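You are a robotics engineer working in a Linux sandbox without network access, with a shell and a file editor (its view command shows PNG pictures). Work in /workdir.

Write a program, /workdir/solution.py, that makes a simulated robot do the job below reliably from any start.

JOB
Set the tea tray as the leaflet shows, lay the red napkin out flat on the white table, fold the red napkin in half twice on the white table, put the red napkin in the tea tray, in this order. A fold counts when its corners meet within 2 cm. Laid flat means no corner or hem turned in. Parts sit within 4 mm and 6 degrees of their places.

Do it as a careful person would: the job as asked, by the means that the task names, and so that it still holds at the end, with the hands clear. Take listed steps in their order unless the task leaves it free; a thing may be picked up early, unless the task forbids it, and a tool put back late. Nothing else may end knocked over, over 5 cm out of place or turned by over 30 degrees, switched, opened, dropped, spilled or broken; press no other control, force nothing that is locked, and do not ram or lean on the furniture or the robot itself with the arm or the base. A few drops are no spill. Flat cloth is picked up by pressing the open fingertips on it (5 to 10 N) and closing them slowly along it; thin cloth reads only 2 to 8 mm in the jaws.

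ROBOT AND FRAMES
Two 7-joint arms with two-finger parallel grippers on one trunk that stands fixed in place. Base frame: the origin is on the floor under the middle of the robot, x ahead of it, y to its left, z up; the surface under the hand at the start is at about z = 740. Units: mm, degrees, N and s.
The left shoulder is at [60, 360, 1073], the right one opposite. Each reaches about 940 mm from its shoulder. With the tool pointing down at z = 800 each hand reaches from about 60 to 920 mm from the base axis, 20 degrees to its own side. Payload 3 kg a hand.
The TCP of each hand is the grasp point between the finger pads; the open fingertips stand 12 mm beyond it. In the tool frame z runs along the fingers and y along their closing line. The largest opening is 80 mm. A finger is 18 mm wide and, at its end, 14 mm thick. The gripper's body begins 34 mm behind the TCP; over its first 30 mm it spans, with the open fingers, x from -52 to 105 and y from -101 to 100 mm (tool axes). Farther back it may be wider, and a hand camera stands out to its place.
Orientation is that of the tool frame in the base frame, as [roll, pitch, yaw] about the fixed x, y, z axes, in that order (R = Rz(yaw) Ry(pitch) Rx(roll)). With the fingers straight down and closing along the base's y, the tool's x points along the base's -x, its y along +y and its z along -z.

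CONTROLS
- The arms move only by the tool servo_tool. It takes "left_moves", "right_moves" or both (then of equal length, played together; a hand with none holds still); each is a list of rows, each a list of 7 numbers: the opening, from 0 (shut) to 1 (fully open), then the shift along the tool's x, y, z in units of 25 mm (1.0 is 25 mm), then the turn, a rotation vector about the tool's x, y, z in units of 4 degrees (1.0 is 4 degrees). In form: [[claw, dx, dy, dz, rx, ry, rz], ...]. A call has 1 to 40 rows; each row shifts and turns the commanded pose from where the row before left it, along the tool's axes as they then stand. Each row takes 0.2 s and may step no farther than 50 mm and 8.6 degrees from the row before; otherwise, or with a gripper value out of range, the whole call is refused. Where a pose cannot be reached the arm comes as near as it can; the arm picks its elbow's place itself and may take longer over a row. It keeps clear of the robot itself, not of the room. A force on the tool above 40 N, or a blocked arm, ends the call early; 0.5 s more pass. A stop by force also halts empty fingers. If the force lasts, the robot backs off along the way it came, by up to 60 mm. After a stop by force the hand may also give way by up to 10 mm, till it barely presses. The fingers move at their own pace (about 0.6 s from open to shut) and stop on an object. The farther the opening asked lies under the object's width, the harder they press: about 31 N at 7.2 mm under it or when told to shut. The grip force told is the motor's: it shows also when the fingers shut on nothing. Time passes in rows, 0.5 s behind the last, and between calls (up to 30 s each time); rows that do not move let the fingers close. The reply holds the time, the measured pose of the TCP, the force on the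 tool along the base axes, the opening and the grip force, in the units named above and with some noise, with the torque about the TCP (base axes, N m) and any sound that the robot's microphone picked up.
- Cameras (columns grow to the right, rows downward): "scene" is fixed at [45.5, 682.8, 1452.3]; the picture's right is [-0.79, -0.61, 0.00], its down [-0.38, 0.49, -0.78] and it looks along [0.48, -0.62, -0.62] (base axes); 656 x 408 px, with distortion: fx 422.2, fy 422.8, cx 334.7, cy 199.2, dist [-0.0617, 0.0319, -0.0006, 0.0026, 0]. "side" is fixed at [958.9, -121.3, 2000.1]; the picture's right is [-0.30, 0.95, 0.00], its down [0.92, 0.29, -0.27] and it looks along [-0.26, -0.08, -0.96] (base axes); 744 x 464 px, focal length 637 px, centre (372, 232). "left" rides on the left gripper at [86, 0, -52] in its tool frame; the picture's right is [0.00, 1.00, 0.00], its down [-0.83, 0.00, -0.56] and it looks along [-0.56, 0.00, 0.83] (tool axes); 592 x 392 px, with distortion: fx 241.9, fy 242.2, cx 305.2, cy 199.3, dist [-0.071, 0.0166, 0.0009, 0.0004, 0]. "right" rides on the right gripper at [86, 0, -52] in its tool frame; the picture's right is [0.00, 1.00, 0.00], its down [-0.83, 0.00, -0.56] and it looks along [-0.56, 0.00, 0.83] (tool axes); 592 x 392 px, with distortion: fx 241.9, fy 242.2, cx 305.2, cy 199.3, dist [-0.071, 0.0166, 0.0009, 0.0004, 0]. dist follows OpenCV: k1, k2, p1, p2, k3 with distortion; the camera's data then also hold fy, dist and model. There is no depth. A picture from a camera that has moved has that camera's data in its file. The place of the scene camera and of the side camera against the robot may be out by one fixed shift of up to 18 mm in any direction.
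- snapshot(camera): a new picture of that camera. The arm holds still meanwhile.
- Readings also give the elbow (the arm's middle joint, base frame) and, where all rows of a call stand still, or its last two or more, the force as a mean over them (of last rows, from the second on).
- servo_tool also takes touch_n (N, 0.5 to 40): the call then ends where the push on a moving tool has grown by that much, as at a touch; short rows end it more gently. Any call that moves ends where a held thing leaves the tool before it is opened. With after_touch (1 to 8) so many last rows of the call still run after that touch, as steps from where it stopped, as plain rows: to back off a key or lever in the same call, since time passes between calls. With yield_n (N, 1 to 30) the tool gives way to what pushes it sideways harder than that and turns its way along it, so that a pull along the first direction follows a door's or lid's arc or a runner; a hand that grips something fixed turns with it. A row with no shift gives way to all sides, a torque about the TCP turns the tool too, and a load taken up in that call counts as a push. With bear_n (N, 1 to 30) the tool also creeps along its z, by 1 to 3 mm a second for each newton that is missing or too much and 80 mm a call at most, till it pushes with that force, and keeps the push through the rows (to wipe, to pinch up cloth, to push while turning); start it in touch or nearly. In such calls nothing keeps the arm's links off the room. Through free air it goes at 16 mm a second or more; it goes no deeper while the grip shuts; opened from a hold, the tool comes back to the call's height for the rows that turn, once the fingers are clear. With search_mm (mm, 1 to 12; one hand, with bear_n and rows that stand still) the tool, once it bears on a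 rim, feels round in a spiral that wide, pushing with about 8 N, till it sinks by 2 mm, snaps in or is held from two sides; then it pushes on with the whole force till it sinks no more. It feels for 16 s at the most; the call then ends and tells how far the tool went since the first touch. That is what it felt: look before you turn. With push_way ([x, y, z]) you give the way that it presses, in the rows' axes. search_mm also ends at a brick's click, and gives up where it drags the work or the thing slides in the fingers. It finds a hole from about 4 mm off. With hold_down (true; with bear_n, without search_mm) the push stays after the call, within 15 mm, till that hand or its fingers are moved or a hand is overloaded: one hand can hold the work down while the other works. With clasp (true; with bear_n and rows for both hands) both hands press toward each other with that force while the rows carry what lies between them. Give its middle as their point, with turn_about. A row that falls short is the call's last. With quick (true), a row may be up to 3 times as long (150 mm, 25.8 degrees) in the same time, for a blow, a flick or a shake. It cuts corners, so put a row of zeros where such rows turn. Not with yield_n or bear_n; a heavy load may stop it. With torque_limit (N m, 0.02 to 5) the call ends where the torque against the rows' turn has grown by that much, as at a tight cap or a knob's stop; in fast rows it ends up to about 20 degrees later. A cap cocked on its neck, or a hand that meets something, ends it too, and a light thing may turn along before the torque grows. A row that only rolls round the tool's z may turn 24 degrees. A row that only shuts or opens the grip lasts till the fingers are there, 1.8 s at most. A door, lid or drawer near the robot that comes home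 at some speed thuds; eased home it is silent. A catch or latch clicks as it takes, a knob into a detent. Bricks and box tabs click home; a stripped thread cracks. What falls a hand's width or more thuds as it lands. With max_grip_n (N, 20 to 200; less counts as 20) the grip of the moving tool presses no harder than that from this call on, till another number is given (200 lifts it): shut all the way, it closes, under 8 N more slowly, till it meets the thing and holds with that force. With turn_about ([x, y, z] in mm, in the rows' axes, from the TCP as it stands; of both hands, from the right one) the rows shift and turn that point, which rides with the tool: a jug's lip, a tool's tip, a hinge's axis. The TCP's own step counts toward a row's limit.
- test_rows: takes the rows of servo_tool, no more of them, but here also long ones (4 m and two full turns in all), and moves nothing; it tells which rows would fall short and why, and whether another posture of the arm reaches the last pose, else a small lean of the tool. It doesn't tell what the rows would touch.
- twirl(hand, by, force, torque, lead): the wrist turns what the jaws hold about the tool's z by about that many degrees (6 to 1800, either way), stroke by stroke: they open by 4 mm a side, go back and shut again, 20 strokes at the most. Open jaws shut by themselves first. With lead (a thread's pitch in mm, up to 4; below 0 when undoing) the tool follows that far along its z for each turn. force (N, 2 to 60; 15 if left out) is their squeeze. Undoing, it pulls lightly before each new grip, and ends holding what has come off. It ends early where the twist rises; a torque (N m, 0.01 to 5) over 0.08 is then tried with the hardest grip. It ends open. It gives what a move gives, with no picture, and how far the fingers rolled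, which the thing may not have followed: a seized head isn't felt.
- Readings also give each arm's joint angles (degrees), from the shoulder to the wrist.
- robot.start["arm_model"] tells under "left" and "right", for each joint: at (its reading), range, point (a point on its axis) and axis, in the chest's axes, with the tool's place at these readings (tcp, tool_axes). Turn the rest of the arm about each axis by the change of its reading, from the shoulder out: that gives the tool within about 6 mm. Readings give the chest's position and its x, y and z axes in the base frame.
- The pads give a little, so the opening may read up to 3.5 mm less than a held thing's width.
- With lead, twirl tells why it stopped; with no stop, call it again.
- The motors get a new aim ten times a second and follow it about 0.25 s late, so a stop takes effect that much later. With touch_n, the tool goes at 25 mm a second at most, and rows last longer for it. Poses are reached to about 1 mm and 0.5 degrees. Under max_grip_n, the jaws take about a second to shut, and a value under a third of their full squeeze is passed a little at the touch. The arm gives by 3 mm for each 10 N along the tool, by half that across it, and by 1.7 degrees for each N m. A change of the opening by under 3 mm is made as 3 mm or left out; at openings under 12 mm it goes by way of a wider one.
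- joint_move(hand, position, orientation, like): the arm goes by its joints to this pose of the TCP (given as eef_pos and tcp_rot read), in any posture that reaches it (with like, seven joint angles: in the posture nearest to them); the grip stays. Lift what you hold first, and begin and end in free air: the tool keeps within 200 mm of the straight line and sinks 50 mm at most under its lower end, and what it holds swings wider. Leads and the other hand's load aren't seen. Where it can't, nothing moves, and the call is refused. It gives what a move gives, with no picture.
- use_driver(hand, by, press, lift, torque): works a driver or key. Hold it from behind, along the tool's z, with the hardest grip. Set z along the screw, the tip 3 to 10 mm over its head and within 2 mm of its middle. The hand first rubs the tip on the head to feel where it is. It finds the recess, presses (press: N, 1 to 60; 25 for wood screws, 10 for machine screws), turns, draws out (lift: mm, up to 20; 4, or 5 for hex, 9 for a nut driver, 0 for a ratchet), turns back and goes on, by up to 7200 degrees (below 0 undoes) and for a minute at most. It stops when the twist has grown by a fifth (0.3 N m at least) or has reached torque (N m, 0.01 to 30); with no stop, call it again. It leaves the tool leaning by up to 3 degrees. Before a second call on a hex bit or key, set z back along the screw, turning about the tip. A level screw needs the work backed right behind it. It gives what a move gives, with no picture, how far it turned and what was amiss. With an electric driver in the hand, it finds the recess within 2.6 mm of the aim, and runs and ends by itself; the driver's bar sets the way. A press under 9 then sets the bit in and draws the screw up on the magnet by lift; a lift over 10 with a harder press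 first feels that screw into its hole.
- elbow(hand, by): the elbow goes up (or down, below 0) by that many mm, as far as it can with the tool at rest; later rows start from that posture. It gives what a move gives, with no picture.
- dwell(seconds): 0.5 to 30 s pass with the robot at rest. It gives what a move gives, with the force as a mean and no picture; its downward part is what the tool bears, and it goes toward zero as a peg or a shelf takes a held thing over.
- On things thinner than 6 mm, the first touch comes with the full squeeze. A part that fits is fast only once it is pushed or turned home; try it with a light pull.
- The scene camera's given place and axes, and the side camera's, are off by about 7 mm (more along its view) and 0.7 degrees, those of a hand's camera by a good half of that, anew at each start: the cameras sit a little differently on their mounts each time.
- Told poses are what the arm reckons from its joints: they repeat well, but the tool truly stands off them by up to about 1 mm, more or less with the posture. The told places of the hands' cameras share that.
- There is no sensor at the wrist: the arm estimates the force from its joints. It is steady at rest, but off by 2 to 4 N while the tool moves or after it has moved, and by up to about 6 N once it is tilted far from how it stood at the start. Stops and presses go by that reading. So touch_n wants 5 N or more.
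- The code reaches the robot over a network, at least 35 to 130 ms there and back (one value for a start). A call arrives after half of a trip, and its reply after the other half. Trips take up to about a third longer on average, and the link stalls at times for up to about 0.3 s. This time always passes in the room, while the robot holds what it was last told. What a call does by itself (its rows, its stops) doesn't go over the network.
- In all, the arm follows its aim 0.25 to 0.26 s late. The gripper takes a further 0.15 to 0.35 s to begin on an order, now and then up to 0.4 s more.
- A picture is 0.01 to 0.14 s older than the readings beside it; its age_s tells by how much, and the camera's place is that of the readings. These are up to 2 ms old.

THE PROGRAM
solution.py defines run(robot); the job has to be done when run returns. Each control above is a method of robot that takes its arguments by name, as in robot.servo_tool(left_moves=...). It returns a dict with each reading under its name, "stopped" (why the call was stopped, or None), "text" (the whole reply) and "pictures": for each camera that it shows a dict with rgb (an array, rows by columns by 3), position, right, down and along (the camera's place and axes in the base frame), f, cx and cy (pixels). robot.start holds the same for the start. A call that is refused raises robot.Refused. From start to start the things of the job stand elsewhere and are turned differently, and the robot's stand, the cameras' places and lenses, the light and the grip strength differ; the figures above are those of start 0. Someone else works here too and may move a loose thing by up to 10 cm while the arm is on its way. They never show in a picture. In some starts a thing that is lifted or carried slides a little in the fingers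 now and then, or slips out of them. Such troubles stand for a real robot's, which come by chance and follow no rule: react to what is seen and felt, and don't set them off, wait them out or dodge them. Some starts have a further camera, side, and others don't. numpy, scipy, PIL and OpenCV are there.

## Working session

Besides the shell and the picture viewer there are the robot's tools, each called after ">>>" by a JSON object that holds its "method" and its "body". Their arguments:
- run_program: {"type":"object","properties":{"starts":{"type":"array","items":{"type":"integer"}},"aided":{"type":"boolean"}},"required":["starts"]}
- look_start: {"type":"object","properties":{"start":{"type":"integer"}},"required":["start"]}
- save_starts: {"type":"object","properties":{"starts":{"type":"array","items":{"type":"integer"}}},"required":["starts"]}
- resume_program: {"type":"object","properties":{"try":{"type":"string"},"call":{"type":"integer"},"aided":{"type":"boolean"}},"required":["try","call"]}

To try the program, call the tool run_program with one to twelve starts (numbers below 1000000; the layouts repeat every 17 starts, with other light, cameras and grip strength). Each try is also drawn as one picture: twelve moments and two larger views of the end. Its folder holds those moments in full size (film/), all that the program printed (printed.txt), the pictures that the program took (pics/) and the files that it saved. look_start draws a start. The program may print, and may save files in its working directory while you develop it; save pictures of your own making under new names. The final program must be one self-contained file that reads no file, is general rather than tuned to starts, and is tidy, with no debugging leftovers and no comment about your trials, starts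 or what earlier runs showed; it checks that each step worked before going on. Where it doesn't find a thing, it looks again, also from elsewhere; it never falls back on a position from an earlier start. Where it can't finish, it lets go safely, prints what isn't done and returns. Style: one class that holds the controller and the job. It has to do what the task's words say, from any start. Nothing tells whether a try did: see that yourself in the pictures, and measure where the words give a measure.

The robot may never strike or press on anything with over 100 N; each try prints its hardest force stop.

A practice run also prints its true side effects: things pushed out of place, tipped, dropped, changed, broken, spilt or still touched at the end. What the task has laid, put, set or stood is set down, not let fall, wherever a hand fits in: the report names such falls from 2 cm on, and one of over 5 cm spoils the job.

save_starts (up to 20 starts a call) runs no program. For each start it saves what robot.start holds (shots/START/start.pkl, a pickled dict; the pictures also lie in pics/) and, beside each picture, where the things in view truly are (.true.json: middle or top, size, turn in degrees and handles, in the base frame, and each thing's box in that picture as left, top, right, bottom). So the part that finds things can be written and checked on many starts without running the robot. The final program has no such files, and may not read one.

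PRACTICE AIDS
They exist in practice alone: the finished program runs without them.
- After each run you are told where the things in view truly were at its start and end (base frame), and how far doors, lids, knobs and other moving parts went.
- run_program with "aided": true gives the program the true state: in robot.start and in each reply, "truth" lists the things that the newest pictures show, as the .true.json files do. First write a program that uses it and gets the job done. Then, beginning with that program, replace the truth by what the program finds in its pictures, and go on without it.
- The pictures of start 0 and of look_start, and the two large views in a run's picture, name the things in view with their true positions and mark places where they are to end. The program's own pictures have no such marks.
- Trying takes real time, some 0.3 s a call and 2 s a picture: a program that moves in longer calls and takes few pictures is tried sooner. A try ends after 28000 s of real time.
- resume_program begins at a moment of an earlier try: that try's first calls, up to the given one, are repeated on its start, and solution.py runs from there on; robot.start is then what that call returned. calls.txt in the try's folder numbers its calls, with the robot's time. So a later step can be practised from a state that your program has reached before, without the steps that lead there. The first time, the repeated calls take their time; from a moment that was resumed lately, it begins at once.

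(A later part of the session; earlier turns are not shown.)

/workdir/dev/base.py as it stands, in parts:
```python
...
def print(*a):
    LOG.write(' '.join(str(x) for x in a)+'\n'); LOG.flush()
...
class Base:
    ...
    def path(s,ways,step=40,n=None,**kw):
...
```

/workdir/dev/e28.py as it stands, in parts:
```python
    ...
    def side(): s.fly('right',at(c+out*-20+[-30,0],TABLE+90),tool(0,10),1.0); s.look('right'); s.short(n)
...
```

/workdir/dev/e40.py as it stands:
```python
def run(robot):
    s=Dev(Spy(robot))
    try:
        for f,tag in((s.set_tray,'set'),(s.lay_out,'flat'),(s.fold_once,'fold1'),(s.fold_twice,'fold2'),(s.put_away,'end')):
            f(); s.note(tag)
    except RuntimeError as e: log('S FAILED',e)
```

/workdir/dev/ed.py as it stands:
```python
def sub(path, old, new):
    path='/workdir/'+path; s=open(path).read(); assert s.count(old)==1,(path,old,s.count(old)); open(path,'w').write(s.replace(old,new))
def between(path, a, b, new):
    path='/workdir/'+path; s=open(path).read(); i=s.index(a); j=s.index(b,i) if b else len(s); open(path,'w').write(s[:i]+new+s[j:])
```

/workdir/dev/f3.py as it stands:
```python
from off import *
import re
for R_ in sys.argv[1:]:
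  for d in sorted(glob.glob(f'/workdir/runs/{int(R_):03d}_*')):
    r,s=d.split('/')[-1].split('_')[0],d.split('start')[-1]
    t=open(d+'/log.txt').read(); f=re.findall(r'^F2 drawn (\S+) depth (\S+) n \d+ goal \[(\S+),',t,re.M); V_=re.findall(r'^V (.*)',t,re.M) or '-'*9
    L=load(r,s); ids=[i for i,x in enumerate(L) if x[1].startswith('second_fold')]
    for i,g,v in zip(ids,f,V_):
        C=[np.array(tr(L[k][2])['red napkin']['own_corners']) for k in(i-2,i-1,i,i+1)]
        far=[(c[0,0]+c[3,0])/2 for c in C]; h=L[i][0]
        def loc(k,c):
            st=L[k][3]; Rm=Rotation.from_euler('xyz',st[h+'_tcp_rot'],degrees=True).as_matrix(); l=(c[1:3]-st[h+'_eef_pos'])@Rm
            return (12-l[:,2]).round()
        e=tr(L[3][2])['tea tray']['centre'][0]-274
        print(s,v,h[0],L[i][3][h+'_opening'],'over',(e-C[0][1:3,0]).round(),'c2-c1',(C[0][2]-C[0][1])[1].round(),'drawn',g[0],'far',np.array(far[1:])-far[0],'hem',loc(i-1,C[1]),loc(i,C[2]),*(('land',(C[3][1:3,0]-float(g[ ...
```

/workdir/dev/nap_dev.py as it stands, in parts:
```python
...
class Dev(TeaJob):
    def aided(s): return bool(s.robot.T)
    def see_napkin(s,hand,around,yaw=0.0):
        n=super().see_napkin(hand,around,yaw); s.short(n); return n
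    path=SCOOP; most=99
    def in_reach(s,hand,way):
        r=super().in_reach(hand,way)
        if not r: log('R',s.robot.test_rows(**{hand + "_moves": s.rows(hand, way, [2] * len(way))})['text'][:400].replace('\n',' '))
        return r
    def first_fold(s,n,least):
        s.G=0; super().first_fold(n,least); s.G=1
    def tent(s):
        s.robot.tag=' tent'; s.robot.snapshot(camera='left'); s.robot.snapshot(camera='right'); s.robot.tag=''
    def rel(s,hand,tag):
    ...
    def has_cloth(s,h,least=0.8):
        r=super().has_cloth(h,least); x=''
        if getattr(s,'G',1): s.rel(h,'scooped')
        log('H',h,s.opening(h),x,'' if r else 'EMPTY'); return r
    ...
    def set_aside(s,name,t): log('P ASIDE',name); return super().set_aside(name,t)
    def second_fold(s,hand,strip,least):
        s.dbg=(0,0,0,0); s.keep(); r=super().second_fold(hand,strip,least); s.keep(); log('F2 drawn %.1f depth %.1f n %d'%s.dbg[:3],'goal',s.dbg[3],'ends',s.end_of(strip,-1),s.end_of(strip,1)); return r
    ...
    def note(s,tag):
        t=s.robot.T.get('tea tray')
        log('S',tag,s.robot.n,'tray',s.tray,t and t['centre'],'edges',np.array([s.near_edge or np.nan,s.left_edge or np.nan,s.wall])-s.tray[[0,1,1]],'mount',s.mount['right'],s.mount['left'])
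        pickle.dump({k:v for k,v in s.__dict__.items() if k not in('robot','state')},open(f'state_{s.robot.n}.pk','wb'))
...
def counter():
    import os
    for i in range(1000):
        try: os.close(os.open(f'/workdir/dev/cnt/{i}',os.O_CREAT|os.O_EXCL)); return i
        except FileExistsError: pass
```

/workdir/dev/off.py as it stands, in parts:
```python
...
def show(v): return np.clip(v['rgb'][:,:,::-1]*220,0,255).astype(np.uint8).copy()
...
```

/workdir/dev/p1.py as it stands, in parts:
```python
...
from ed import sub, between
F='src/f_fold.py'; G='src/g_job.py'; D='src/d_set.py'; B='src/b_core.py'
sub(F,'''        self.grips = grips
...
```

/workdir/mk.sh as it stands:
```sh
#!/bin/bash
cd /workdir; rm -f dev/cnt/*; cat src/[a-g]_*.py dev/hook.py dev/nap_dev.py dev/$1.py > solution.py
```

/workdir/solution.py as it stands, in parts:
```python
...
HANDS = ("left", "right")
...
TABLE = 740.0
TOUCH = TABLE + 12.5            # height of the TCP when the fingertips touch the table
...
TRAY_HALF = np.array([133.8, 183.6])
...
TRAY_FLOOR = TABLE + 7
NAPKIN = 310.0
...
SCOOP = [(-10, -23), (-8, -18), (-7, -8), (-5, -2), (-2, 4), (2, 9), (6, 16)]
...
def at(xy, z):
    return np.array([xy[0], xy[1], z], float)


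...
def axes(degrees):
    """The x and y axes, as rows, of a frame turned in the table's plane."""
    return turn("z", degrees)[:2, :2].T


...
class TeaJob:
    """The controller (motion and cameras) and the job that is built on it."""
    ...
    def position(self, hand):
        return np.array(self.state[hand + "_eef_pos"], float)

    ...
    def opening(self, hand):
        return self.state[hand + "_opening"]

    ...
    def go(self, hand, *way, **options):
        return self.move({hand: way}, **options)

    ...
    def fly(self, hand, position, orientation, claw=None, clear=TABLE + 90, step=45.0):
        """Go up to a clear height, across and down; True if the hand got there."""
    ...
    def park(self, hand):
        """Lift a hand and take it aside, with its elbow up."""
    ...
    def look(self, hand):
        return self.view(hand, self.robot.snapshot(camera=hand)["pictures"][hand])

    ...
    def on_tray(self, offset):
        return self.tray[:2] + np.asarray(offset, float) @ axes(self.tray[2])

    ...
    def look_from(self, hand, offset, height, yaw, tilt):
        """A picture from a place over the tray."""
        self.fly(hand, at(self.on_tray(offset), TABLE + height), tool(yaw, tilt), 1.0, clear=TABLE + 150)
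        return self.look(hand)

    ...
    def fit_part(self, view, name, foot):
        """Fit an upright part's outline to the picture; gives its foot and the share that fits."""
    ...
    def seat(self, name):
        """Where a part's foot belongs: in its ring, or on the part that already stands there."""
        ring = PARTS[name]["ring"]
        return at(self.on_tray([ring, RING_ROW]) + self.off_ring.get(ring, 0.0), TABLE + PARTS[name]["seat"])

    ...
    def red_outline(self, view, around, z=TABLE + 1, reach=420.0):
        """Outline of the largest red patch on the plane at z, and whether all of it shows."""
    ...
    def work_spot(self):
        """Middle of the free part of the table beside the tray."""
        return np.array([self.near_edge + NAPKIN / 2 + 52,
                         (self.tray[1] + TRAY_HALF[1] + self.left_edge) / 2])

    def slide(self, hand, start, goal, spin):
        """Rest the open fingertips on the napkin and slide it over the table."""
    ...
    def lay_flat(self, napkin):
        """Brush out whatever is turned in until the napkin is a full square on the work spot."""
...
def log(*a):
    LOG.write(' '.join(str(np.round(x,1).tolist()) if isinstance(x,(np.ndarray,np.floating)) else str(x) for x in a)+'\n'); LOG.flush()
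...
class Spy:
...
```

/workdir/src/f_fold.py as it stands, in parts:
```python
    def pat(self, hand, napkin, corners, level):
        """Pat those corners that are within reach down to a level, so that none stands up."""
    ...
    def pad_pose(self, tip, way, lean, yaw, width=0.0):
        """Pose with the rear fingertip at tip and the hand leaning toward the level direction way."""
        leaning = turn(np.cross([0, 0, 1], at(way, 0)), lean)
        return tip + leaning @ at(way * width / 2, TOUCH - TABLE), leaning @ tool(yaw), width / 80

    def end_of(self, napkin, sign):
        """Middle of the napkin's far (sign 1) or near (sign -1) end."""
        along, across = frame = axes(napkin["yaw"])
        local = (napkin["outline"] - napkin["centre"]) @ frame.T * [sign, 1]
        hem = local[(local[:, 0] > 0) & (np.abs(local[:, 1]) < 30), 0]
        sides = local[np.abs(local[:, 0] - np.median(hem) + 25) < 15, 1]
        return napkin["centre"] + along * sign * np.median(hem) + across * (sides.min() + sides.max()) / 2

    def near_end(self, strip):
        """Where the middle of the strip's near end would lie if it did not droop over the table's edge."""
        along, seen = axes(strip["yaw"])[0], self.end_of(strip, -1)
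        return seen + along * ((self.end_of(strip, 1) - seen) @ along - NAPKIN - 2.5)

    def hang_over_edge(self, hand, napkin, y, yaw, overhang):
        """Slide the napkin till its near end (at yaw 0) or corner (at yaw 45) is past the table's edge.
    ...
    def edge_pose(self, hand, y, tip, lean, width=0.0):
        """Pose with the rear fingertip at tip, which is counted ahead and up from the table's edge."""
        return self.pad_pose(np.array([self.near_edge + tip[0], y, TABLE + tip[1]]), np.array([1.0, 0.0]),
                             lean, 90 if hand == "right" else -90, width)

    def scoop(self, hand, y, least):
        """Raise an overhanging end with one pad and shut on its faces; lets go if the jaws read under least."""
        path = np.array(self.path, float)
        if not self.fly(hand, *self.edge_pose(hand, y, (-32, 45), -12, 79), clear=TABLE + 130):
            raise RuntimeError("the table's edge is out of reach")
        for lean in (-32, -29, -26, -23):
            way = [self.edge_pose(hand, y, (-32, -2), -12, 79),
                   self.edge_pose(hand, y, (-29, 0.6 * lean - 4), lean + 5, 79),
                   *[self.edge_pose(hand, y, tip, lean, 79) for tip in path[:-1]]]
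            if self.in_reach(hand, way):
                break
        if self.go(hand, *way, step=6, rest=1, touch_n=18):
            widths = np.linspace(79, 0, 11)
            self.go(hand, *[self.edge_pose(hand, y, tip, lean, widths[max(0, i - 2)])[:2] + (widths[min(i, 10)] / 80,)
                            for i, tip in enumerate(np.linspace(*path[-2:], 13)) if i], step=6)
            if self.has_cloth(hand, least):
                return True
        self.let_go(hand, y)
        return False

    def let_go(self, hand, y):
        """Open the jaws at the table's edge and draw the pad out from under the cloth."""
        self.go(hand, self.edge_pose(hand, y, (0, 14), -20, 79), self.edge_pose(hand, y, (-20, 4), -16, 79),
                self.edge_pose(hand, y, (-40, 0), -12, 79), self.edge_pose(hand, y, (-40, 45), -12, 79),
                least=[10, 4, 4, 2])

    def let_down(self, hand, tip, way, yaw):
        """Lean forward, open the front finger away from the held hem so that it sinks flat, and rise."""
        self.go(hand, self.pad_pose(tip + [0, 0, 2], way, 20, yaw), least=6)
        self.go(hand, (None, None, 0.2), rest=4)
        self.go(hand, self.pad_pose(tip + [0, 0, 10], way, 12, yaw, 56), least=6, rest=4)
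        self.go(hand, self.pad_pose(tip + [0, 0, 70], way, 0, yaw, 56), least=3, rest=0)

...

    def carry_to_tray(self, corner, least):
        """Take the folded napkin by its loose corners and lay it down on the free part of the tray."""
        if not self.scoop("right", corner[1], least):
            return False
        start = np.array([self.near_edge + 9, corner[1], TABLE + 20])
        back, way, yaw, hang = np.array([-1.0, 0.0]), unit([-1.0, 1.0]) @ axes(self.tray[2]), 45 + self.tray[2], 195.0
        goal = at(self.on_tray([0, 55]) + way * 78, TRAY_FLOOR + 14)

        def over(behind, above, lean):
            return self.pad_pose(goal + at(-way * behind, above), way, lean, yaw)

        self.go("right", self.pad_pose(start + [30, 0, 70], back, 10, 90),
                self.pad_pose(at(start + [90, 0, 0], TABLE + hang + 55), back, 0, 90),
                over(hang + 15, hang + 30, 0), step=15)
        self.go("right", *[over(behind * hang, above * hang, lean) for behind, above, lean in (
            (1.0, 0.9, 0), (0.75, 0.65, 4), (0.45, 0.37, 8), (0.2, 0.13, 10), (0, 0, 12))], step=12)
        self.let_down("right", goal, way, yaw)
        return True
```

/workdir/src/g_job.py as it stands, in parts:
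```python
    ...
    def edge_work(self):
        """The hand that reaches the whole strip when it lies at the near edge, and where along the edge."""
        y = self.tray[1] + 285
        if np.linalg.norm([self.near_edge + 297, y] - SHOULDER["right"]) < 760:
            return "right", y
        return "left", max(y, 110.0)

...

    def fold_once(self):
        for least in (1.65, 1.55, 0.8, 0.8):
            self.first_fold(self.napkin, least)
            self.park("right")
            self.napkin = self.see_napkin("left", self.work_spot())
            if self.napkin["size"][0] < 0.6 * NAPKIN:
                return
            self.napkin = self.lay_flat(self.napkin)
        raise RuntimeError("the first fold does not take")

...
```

>>> {"method": "run_program", "body": {"starts": [109], "aided": true}}

```text
start 109: the program ran to its end; ended at 86 s after 78 calls; force stops 0; side effects: none; picture: runs/075_start109/film.png
truly, at the start (base frame, mm): tea glass middle [322.0, 116.0, 784.0], turned -125.0 degrees; tea infuser middle [422.0, -413.0, 776.0], turned 170.0 degrees; sugar pot middle [342.0, -216.0, 768.0], turned 89.0 degrees; sugar pot lid middle [290.0, 19.0, 756.0], turned -133.0 degrees; milk jug middle [325.0, -80.0, 774.0], turned 97.0 degrees; red napkin middle [442.0, 328.0, 744.0], its own corners [[479.0, 292.0, 741.0], [579.0, 487.0, 741.0], [405.0, 302.0, 741.0], [301.0, 179.0, 741.0]], 70% lying open; white table top [575.0, -17.0, 740.0], turned 90.0 degrees; tea tray top [525.0, -62.0, 747.0], turned -90.0 degrees; leaflet middle [782.0, -232.0, 873.0], turned -88.0 degrees; tea tray middle [525.0, -110.0, 750.0], turned -90.0 degrees
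truly, at the end (base frame, mm): tea glass middle [322.0, 116.0, 784.0], turned -125.0 degrees; tea infuser middle [422.0, -413.0, 776.0], turned 170.0 degrees; sugar pot middle [342.0, -216.0, 768.0], turned 89.0 degrees; sugar pot lid middle [290.0, 19.0, 756.0], turned -133.0 degrees; milk jug middle [325.0, -80.0, 774.0], turned 97.0 degrees; red napkin middle [442.0, 328.0, 744.0], its own corners [[479.0, 292.0, 741.0], [579.0, 487.0, 741.0], [405.0, 302.0, 741.0], [301.0, 179.0, 741.0]], 70% lying open; white table top [575.0, -17.0, 740.0], turned 90.0 degrees; tea tray top [525.0, -62.0, 747.0], turned -90.0 degrees; pizza box lid flap middle [458.0, 640.0, 741.0], turned to 0.0 degrees (shut 90.0, open 0.0); pizza box right lid wing middle [340.0, 759.0, 741.0], turned to 0.0 degrees (shut 90.0, open 0.0); pizza box lid middle [458.0, 763.0, 741.0], turned to 0.0 degrees (shut 90.0, open 0.0); pizza box left lid wing middle [575.0, 759.0, 741.0], turned to 0.0 degrees (shut 90.0, open 0.0); pizza box back wall middle [458.0, 890.0, 741.0], turned to -0.0 degrees (shut 90.0, open 0.0); pizza box right back ear middle [331.0, 890.0, 741.0], turned to 0.0 degrees (shut 90.0, open 0.0); pizza box left back ear middle [585.0, 890.0, 741.0], turned to 0.0 degrees (shut 90.0, open 0.0)
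truly, parts that move: pizza box lid flap turns from 90 (shut) to 0 (open) degrees: 0 at the start, 0 to 0 on the way, 0 at the end; pizza box lid turns from 90 (shut) to 0 (open) degrees: 0 at the start, 0 to 0 on the way, 0 at the end; pizza box left lid wing turns from 90 (shut) to 0 (open) degrees: 0 at the start, 0 to 0 on the way, 0 at the end; pizza box right lid wing turns from 90 (shut) to 0 (open) degrees: 0 at the start, 0 to 0 on the way, 0 at the end; pizza box back wall turns from 90 (shut) to 0 (open) degrees: -0 at the start, -0 to -0 on the way, -0 at the end; pizza box right back ear turns from 90 (shut) to 0 (open) degrees: 0 at the start, 0 to 0 on the way, 0 at the end; pizza box left back ear turns from 90 (shut) to 0 (open) degrees: 0 at the start, 0 to 0 on the way, 0 at the end
```

```bash
cd /workdir; grep -h "^Q" runs/075_*/log.txt
```

```text
Q left 175 [-243.0, 241.8, 1048.0] ['row 1, 2, 3, 4, 5, 6, 7, 8, 9, 10, 11, 12, 13, 14, 15 (row 1: joint 2, 4 at', 'row 1, 2, 3, 4, 5, 6, 7, 8, 9, 10, 11, 12, 13 (row 1: joint 2, 4 at its end', 'row 1, 2, 3, 4, 5, 6, 7, 8 (row 1: joint 2, 4 at its end (1 is at the shoul']
Q left 175 [-243.0, 241.8, 1048.0] ['row 1, 2, 3, 4, 5, 6, 7, 8, 9, 10, 11, 12, 13, 14, 15 (row 1: joint 2, 4 at', 'row 1, 2, 3, 4, 5, 6, 7, 8, 9, 10, 11, 12, 13 (row 1: joint 2, 4 at its end', 'row 1, 2, 3, 4, 5, 6, 7, 8 (row 1: joint 2, 4 at its end (1 is at the shoul']
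Q left 175 [-243.0, 241.8, 1048.0] ['row 1, 2, 3, 4, 5, 6, 7, 8, 9, 10, 11, 12, 13, 14, 15 (row 1: joint 2, 4 at', 'row 1, 2, 3, 4, 5, 6, 7, 8, 9, 10, 11, 12, 13 (row 1: joint 2, 4 at its end', 'row 1, 2, 3, 4, 5, 6, 7, 8 (row 1: joint 2, 4 at its end (1 is at the shoul']
Q left 230 [-209.1, 176.0, 1056.0] ['row 1, 2, 3, 4, 5, 6, 7, 8, 9, 10, 11, 12, 13, 14, 15, 16, 17, 18, 19, 20, ', 'row 1, 2, 3, 4, 5, 6, 7, 8, 9, 10, 11, 12, 13, 14, 15, 16, 17, 18, 19, 20, ', 'row 1, 2, 3, 4, 5, 6, 7, 8, 9, 10, 11, 12, 13, 14, 15, 16, 17, 18, 19, 20, ']
Q left 300 [-144.8, 106.1, 1058.0] ['row 1, 2, 3, 4, 5, 6, 7, 8, 9, 10, 11, 12, 13, 14, 15, 16, 17, 18, 19, 20, ', 'row 1, 2, 3, 4, 5, 6, 7, 8, 9, 10, 11, 12, 13, 14, 15, 16, 17, 18, 19, 20, ', 'row 1, 2, 3, 4, 5, 6, 7, 8, 9, 10, 11, 12, 13, 14, 15, 16, 17, 18, 19, 20, ']
Q left 380 [-50.3, 53.0, 1064.0] ['row 1, 2, 3, 4, 5, 6, 7, 8, 9, 10, 11, 12, 13, 14, 15, 16, 17, 18, 19, 20, ', 'row 1, 2, 3, 4, 5, 6, 7, 8, 9, 10, 11, 12, 13, 14, 15, 16, 17, 18, 19, 20, ', 'row 1, 2, 3, 4, 5, 6, 7, 8, 9, 10, 11, 12, 13, 14, 15, 16, 17, 18, 19, 20, ']
Q right 120 [163.9, -262.9, 1367.0] ['row 6, 7, 8, 9, 10, 11 (row 6: body; short b', 'row 7, 8, 9, 10 (row 7: body; short by 8.0 m', 'row 7, 8, 9 (row 7: body; short by 5.0 mm an']
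Q right 175 [197.9, -232.9, 1339.9] ['row 6, 7, 8, 9, 10, 11 (row 6: body; short b', 'row 7, 8, 9, 10 (row 7: body; short by 8.0 m', 'row 7, 8, 9 (row 7: body; short by 5.0 mm an']
Q right 175 [142.0, -215.0, 1353.9] ['row 6, 7, 8, 9, 10, 11 (row 6: body; short b', 'row 7, 8, 9, 10 (row 7: body; short by 8.0 m', 'row 7, 8, 9 (row 7: body; short by 6.0 mm an']
Q right 175 [352.1, -276.0, 1192.1] ['row 6, 7, 8, 9, 10, 11 (row 6: body; short b', 'row 7, 8, 9, 10 (row 7: body; short by 8.0 m', 'row 7, 8, 9 (row 7: body; short by 6.0 mm an']
Q right 230 [225.8, -199.8, 1304.0] ['row 6, 7, 8, 9, 10, 11 (row 6: body; short b', 'row 7, 8, 9, 10 (row 7: body; short by 8.0 m', 'row 7, 8, 9 (row 7: body; short by 6.0 mm an']
Q right 300 [278.0, -161.9, 1215.0] ['row 2, 3, 4, 5, 6, 7, 8, 9, 10, 11, 12, 13, 14, 15, 16, 17, 18, 19, 20, 21,', 'row 2, 3, 4, 5, 6, 7, 8, 9, 10, 11, 12, 13, 14, 15, 16, 17, 18, 19, 20, 21,', 'row 2, 3, 4, 5, 6, 7, 8, 9, 10, 11, 12, 13, 14, 15, 16, 17, 18, 19, 20, 21,']
```

```bash
cd /workdir; cat > /tmp/e.py <<'E'
import sys; sys.path.insert(0,'/workdir/dev')
from ed import *
between('src/f_fold.py','    def scoop(','    def let_go(','''    def scoop(self, hand, y, least):
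        """Raise an overhanging end with one pad and shut on its faces; lets go if the jaws read under least."""
        if not self.fly(hand, *self.edge_pose(hand, y, (-32, 45), -12, 79), clear=TABLE + 130):
            raise RuntimeError("the table's edge is out of reach")
        for low, lean in ((-32, -32), (-28, -32), (-23, -32), (-23, -28), (-23, -23)):
            way = [self.edge_pose(hand, y, (-32, -2), -12, 79),
                   self.edge_pose(hand, y, (-29, 0.6 * low - 4), low + 5, 79),
                   *[self.edge_pose(hand, y, tip, low if tip[1] < -10 else lean, 79) for tip in SCOOP[:-1]]]
            if self.in_reach(hand, way):
                break
        if self.go(hand, *way, step=6, rest=1, touch_n=18):
            widths = np.linspace(79, 0, 11)
            self.go(hand, *[self.edge_pose(hand, y, tip, lean, widths[max(0, i - 2)])[:2] + (widths[min(i, 10)] / 80,)
                            for i, tip in enumerate(np.linspace(*SCOOP[-2:], 13)) if i], step=6)
            if self.has_cloth(hand, least):
                return True
        self.let_go(hand, y)
        return False

''')
between('src/f_fold.py','    def second_fold(','    def carry_to_tray(','''    def far_hem(self, hand, strip):
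        """How far the strip's far hem now lies ahead of its place in strip, or NaN if it does not show."""
        far = self.end_of(strip, 1)
        outline = self.red_outline(self.look(hand), far)[0]
        local = np.empty((0, 2)) if outline is None else (outline - far) @ axes(strip["yaw"]).T
        hem = local[(np.abs(local[:, 0] + 12) < 30) & (np.abs(local[:, 1]) < 30), 0]
        return np.median(hem) if len(hem) > 20 else np.nan

    def second_fold(self, hand, strip, least):
        """Take the strip's near end at the table's edge and carry it over onto the far end; True if it held.

        The strip is first drawn taut; two pictures from one place tell how far that shifts the far end.
        The hand leans back all the way, so that the free corners trail and are not tucked under.
        """
        ahead, yaw, (along, across) = np.array([1.0, 0.0]), 90 if hand == "right" else -90, axes(strip["yaw"])
        far, start = self.end_of(strip, 1), np.array([self.near_edge - 3, self.near_end(strip)[1]])

        def arch(goal, shares):
            heights = TABLE + np.interp(shares, [0, 0.2, 0.65, 1], [16, 65, 65, 24])
            leans = np.interp(shares, [0, 0.15, 0.7, 1], [-20, -25, -25, -14])
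            return [self.pad_pose(at(start + (goal - start) * share, z), ahead, lean, yaw)
                    for share, z, lean in zip(shares, heights, leans)]

        rise = arch(far - along * 40, np.linspace(0, 0.6, 10))
        self.fly(hand, *rise[-1])
        before = self.far_hem(hand, strip)
        if not self.scoop(hand, start[1], least):
            return False
        self.go(hand, rise[0], step=4)
        self.go(hand, *rise[1:], step=20)
        drawn = np.nan_to_num(before - self.far_hem(hand, strip), nan=8.5)
        goal = far - along * (drawn + 26) + across * 3
        self.dbg = (drawn, before, 0, goal)
        self.go(hand, *arch(goal, np.linspace(0.6, 1, 8)[1:]), step=20)
        self.let_down(hand, at(goal, TABLE + 14), ahead, yaw)
        return True

''')
between('src/g_job.py','    def fold_once(',None,'''    def has_size(self, *size):
        """Whether the napkin was last seen as a neat oblong of about these shares of its side."""
        excess = np.sort(self.napkin["size"]) - np.multiply(size, NAPKIN)
        return np.all((excess > -12) & (excess < 28)) and self.napkin["gaps"].max() < 24

    def fold_once(self):
        for least in (1.65, 1.55, 0.8, 0.8):
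            self.first_fold(self.napkin, least)
            self.park("right")
            self.napkin = self.see_napkin("left", self.work_spot())
            if self.has_size(0.5, 1):
                return
            self.napkin = self.lay_flat(self.napkin)
        raise RuntimeError("the first fold does not take")

    def fold_twice(self):
        hand, y = self.edge_work()
        if hand == "right":
            self.park("left")
        spot = np.array([self.near_edge + NAPKIN / 2 + 25, max(y, self.napkin["centre"][1])])
        self.slide(hand, self.napkin["centre"], spot, 90 - self.napkin["yaw"])
        self.napkin = self.see_napkin(hand, spot)
        for least in (1.95, 1.85, 0.8, 0.8):
            strip = self.hang_over_edge(hand, self.napkin, y, 0, 22)[0]
            carried = self.second_fold(hand, strip, least)
            self.napkin = self.see_napkin(hand, strip["centre"] + [70 * carried, 0])
            if self.napkin["size"][0] < 0.9 * NAPKIN:
                break
        self.pat(hand, self.napkin, self.napkin["corners"][2:3], TABLE + 5)
        self.napkin = self.see_napkin(hand, self.napkin["centre"])
        if not self.has_size(0.5, 0.5):
            raise RuntimeError("the corners of the second fold do not meet")

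    def put_away(self):
        hand, y = self.edge_work()
        spot = np.array([self.near_edge + 125, y + 25])
        self.slide(hand, self.napkin["centre"], spot, 135 - self.napkin["yaw"])
        self.park("left")
        for least in (2.75, 2.4, 0.8, 0.8):
            corner = self.hang_over_edge("right", self.see_napkin("right", spot), y, 45, 29)[1]
            if self.carry_to_tray(corner, least):
                break
        else:
            raise RuntimeError("the folded napkin cannot be picked up")
        self.napkin = self.see_napkin("right", self.on_tray([-20, 48]))
        self.pat("right", self.napkin, self.napkin["corners"][1:2], TRAY_FLOOR + 4)
        self.napkin = self.see_napkin("right", self.on_tray([-20, 48]))
        inside = np.all(np.abs((self.napkin["outline"] - self.tray[:2]) @ axes(self.tray[2]).T) < TRAY_HALF)
        if not (inside and self.has_size(0.5, 0.5)):
            raise RuntimeError("the napkin does not lie folded within the tray")

    def check_tray(self):
        view = self.look_from("right", (-10, -70), 180, 0, 25)
        for name in ("tea infuser", "sugar pot lid", "milk jug"):
            foot, share = self.fit_part(view, name, self.seat(name))
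            if share < 0.3 or np.linalg.norm(foot - self.seat(name)) > 4:
                raise RuntimeError(f"the {name} is no longer seen in its place")

    def withdraw(self):
        """Set down whatever a hand still holds and take both hands clear."""
        for hand in HANDS:
            if self.claw[hand] == 0 and self.opening(hand) > 0.8:
                self.go(hand, (at(self.position(hand), TOUCH + 2), None, None), step=5, touch_n=6)
                self.go(hand, (None, None, 1.0), least=4, rest=4)
            self.park(hand)

    def do_job(self):
        steps = (("set the tea tray", self.set_tray), ("lay the napkin flat", self.lay_out),
                 ("fold it once", self.fold_once), ("fold it again", self.fold_twice),
                 ("put it in the tray", self.put_away), ("check the tea set", self.check_tray))
        for number, (_, step) in enumerate(steps):
            try:
                step()
            except (RuntimeError, self.robot.Refused) as trouble:
                print(f"Not done: {', '.join(words for words, _ in steps[number:])}; {trouble}.")
                break
        else:
            print("The tray is set, and the napkin lies folded in it.")
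        self.withdraw()


def run(robot):
    TeaJob(robot).do_job()
''')
sub('dev/nap_dev.py','''    path=SCOOP; most=99
''','')
open('/workdir/dev/e40.py','w').write('''def run(robot):
    s=Dev(Spy(robot))
    try:
        for f,tag in((s.set_tray,'set'),(s.lay_out,'flat'),(s.fold_once,'fold1'),(s.fold_twice,'fold2'),(s.put_away,'end'),(s.check_tray,'ok')):
            f(); s.note(tag)
    except RuntimeError as e: log('S FAILED',e)
    s.withdraw()
''')
sub('dev/f3.py',"ids=[i for i,x in enumerate(L) if x[1].startswith('second_fold')]","ids=[i for i,x in enumerate(L) if x[1].startswith(('second_fold','far_hem')) and 'scooped' in L[i-1][1]]")
E
python3 /tmp/e.py && ./mk.sh e40 && python3 -c "import ast;ast.parse(open('solution.py').read())" && python3 -m pyflakes solution.py 2>/dev/null | head; echo ok
```

```text
ok
```

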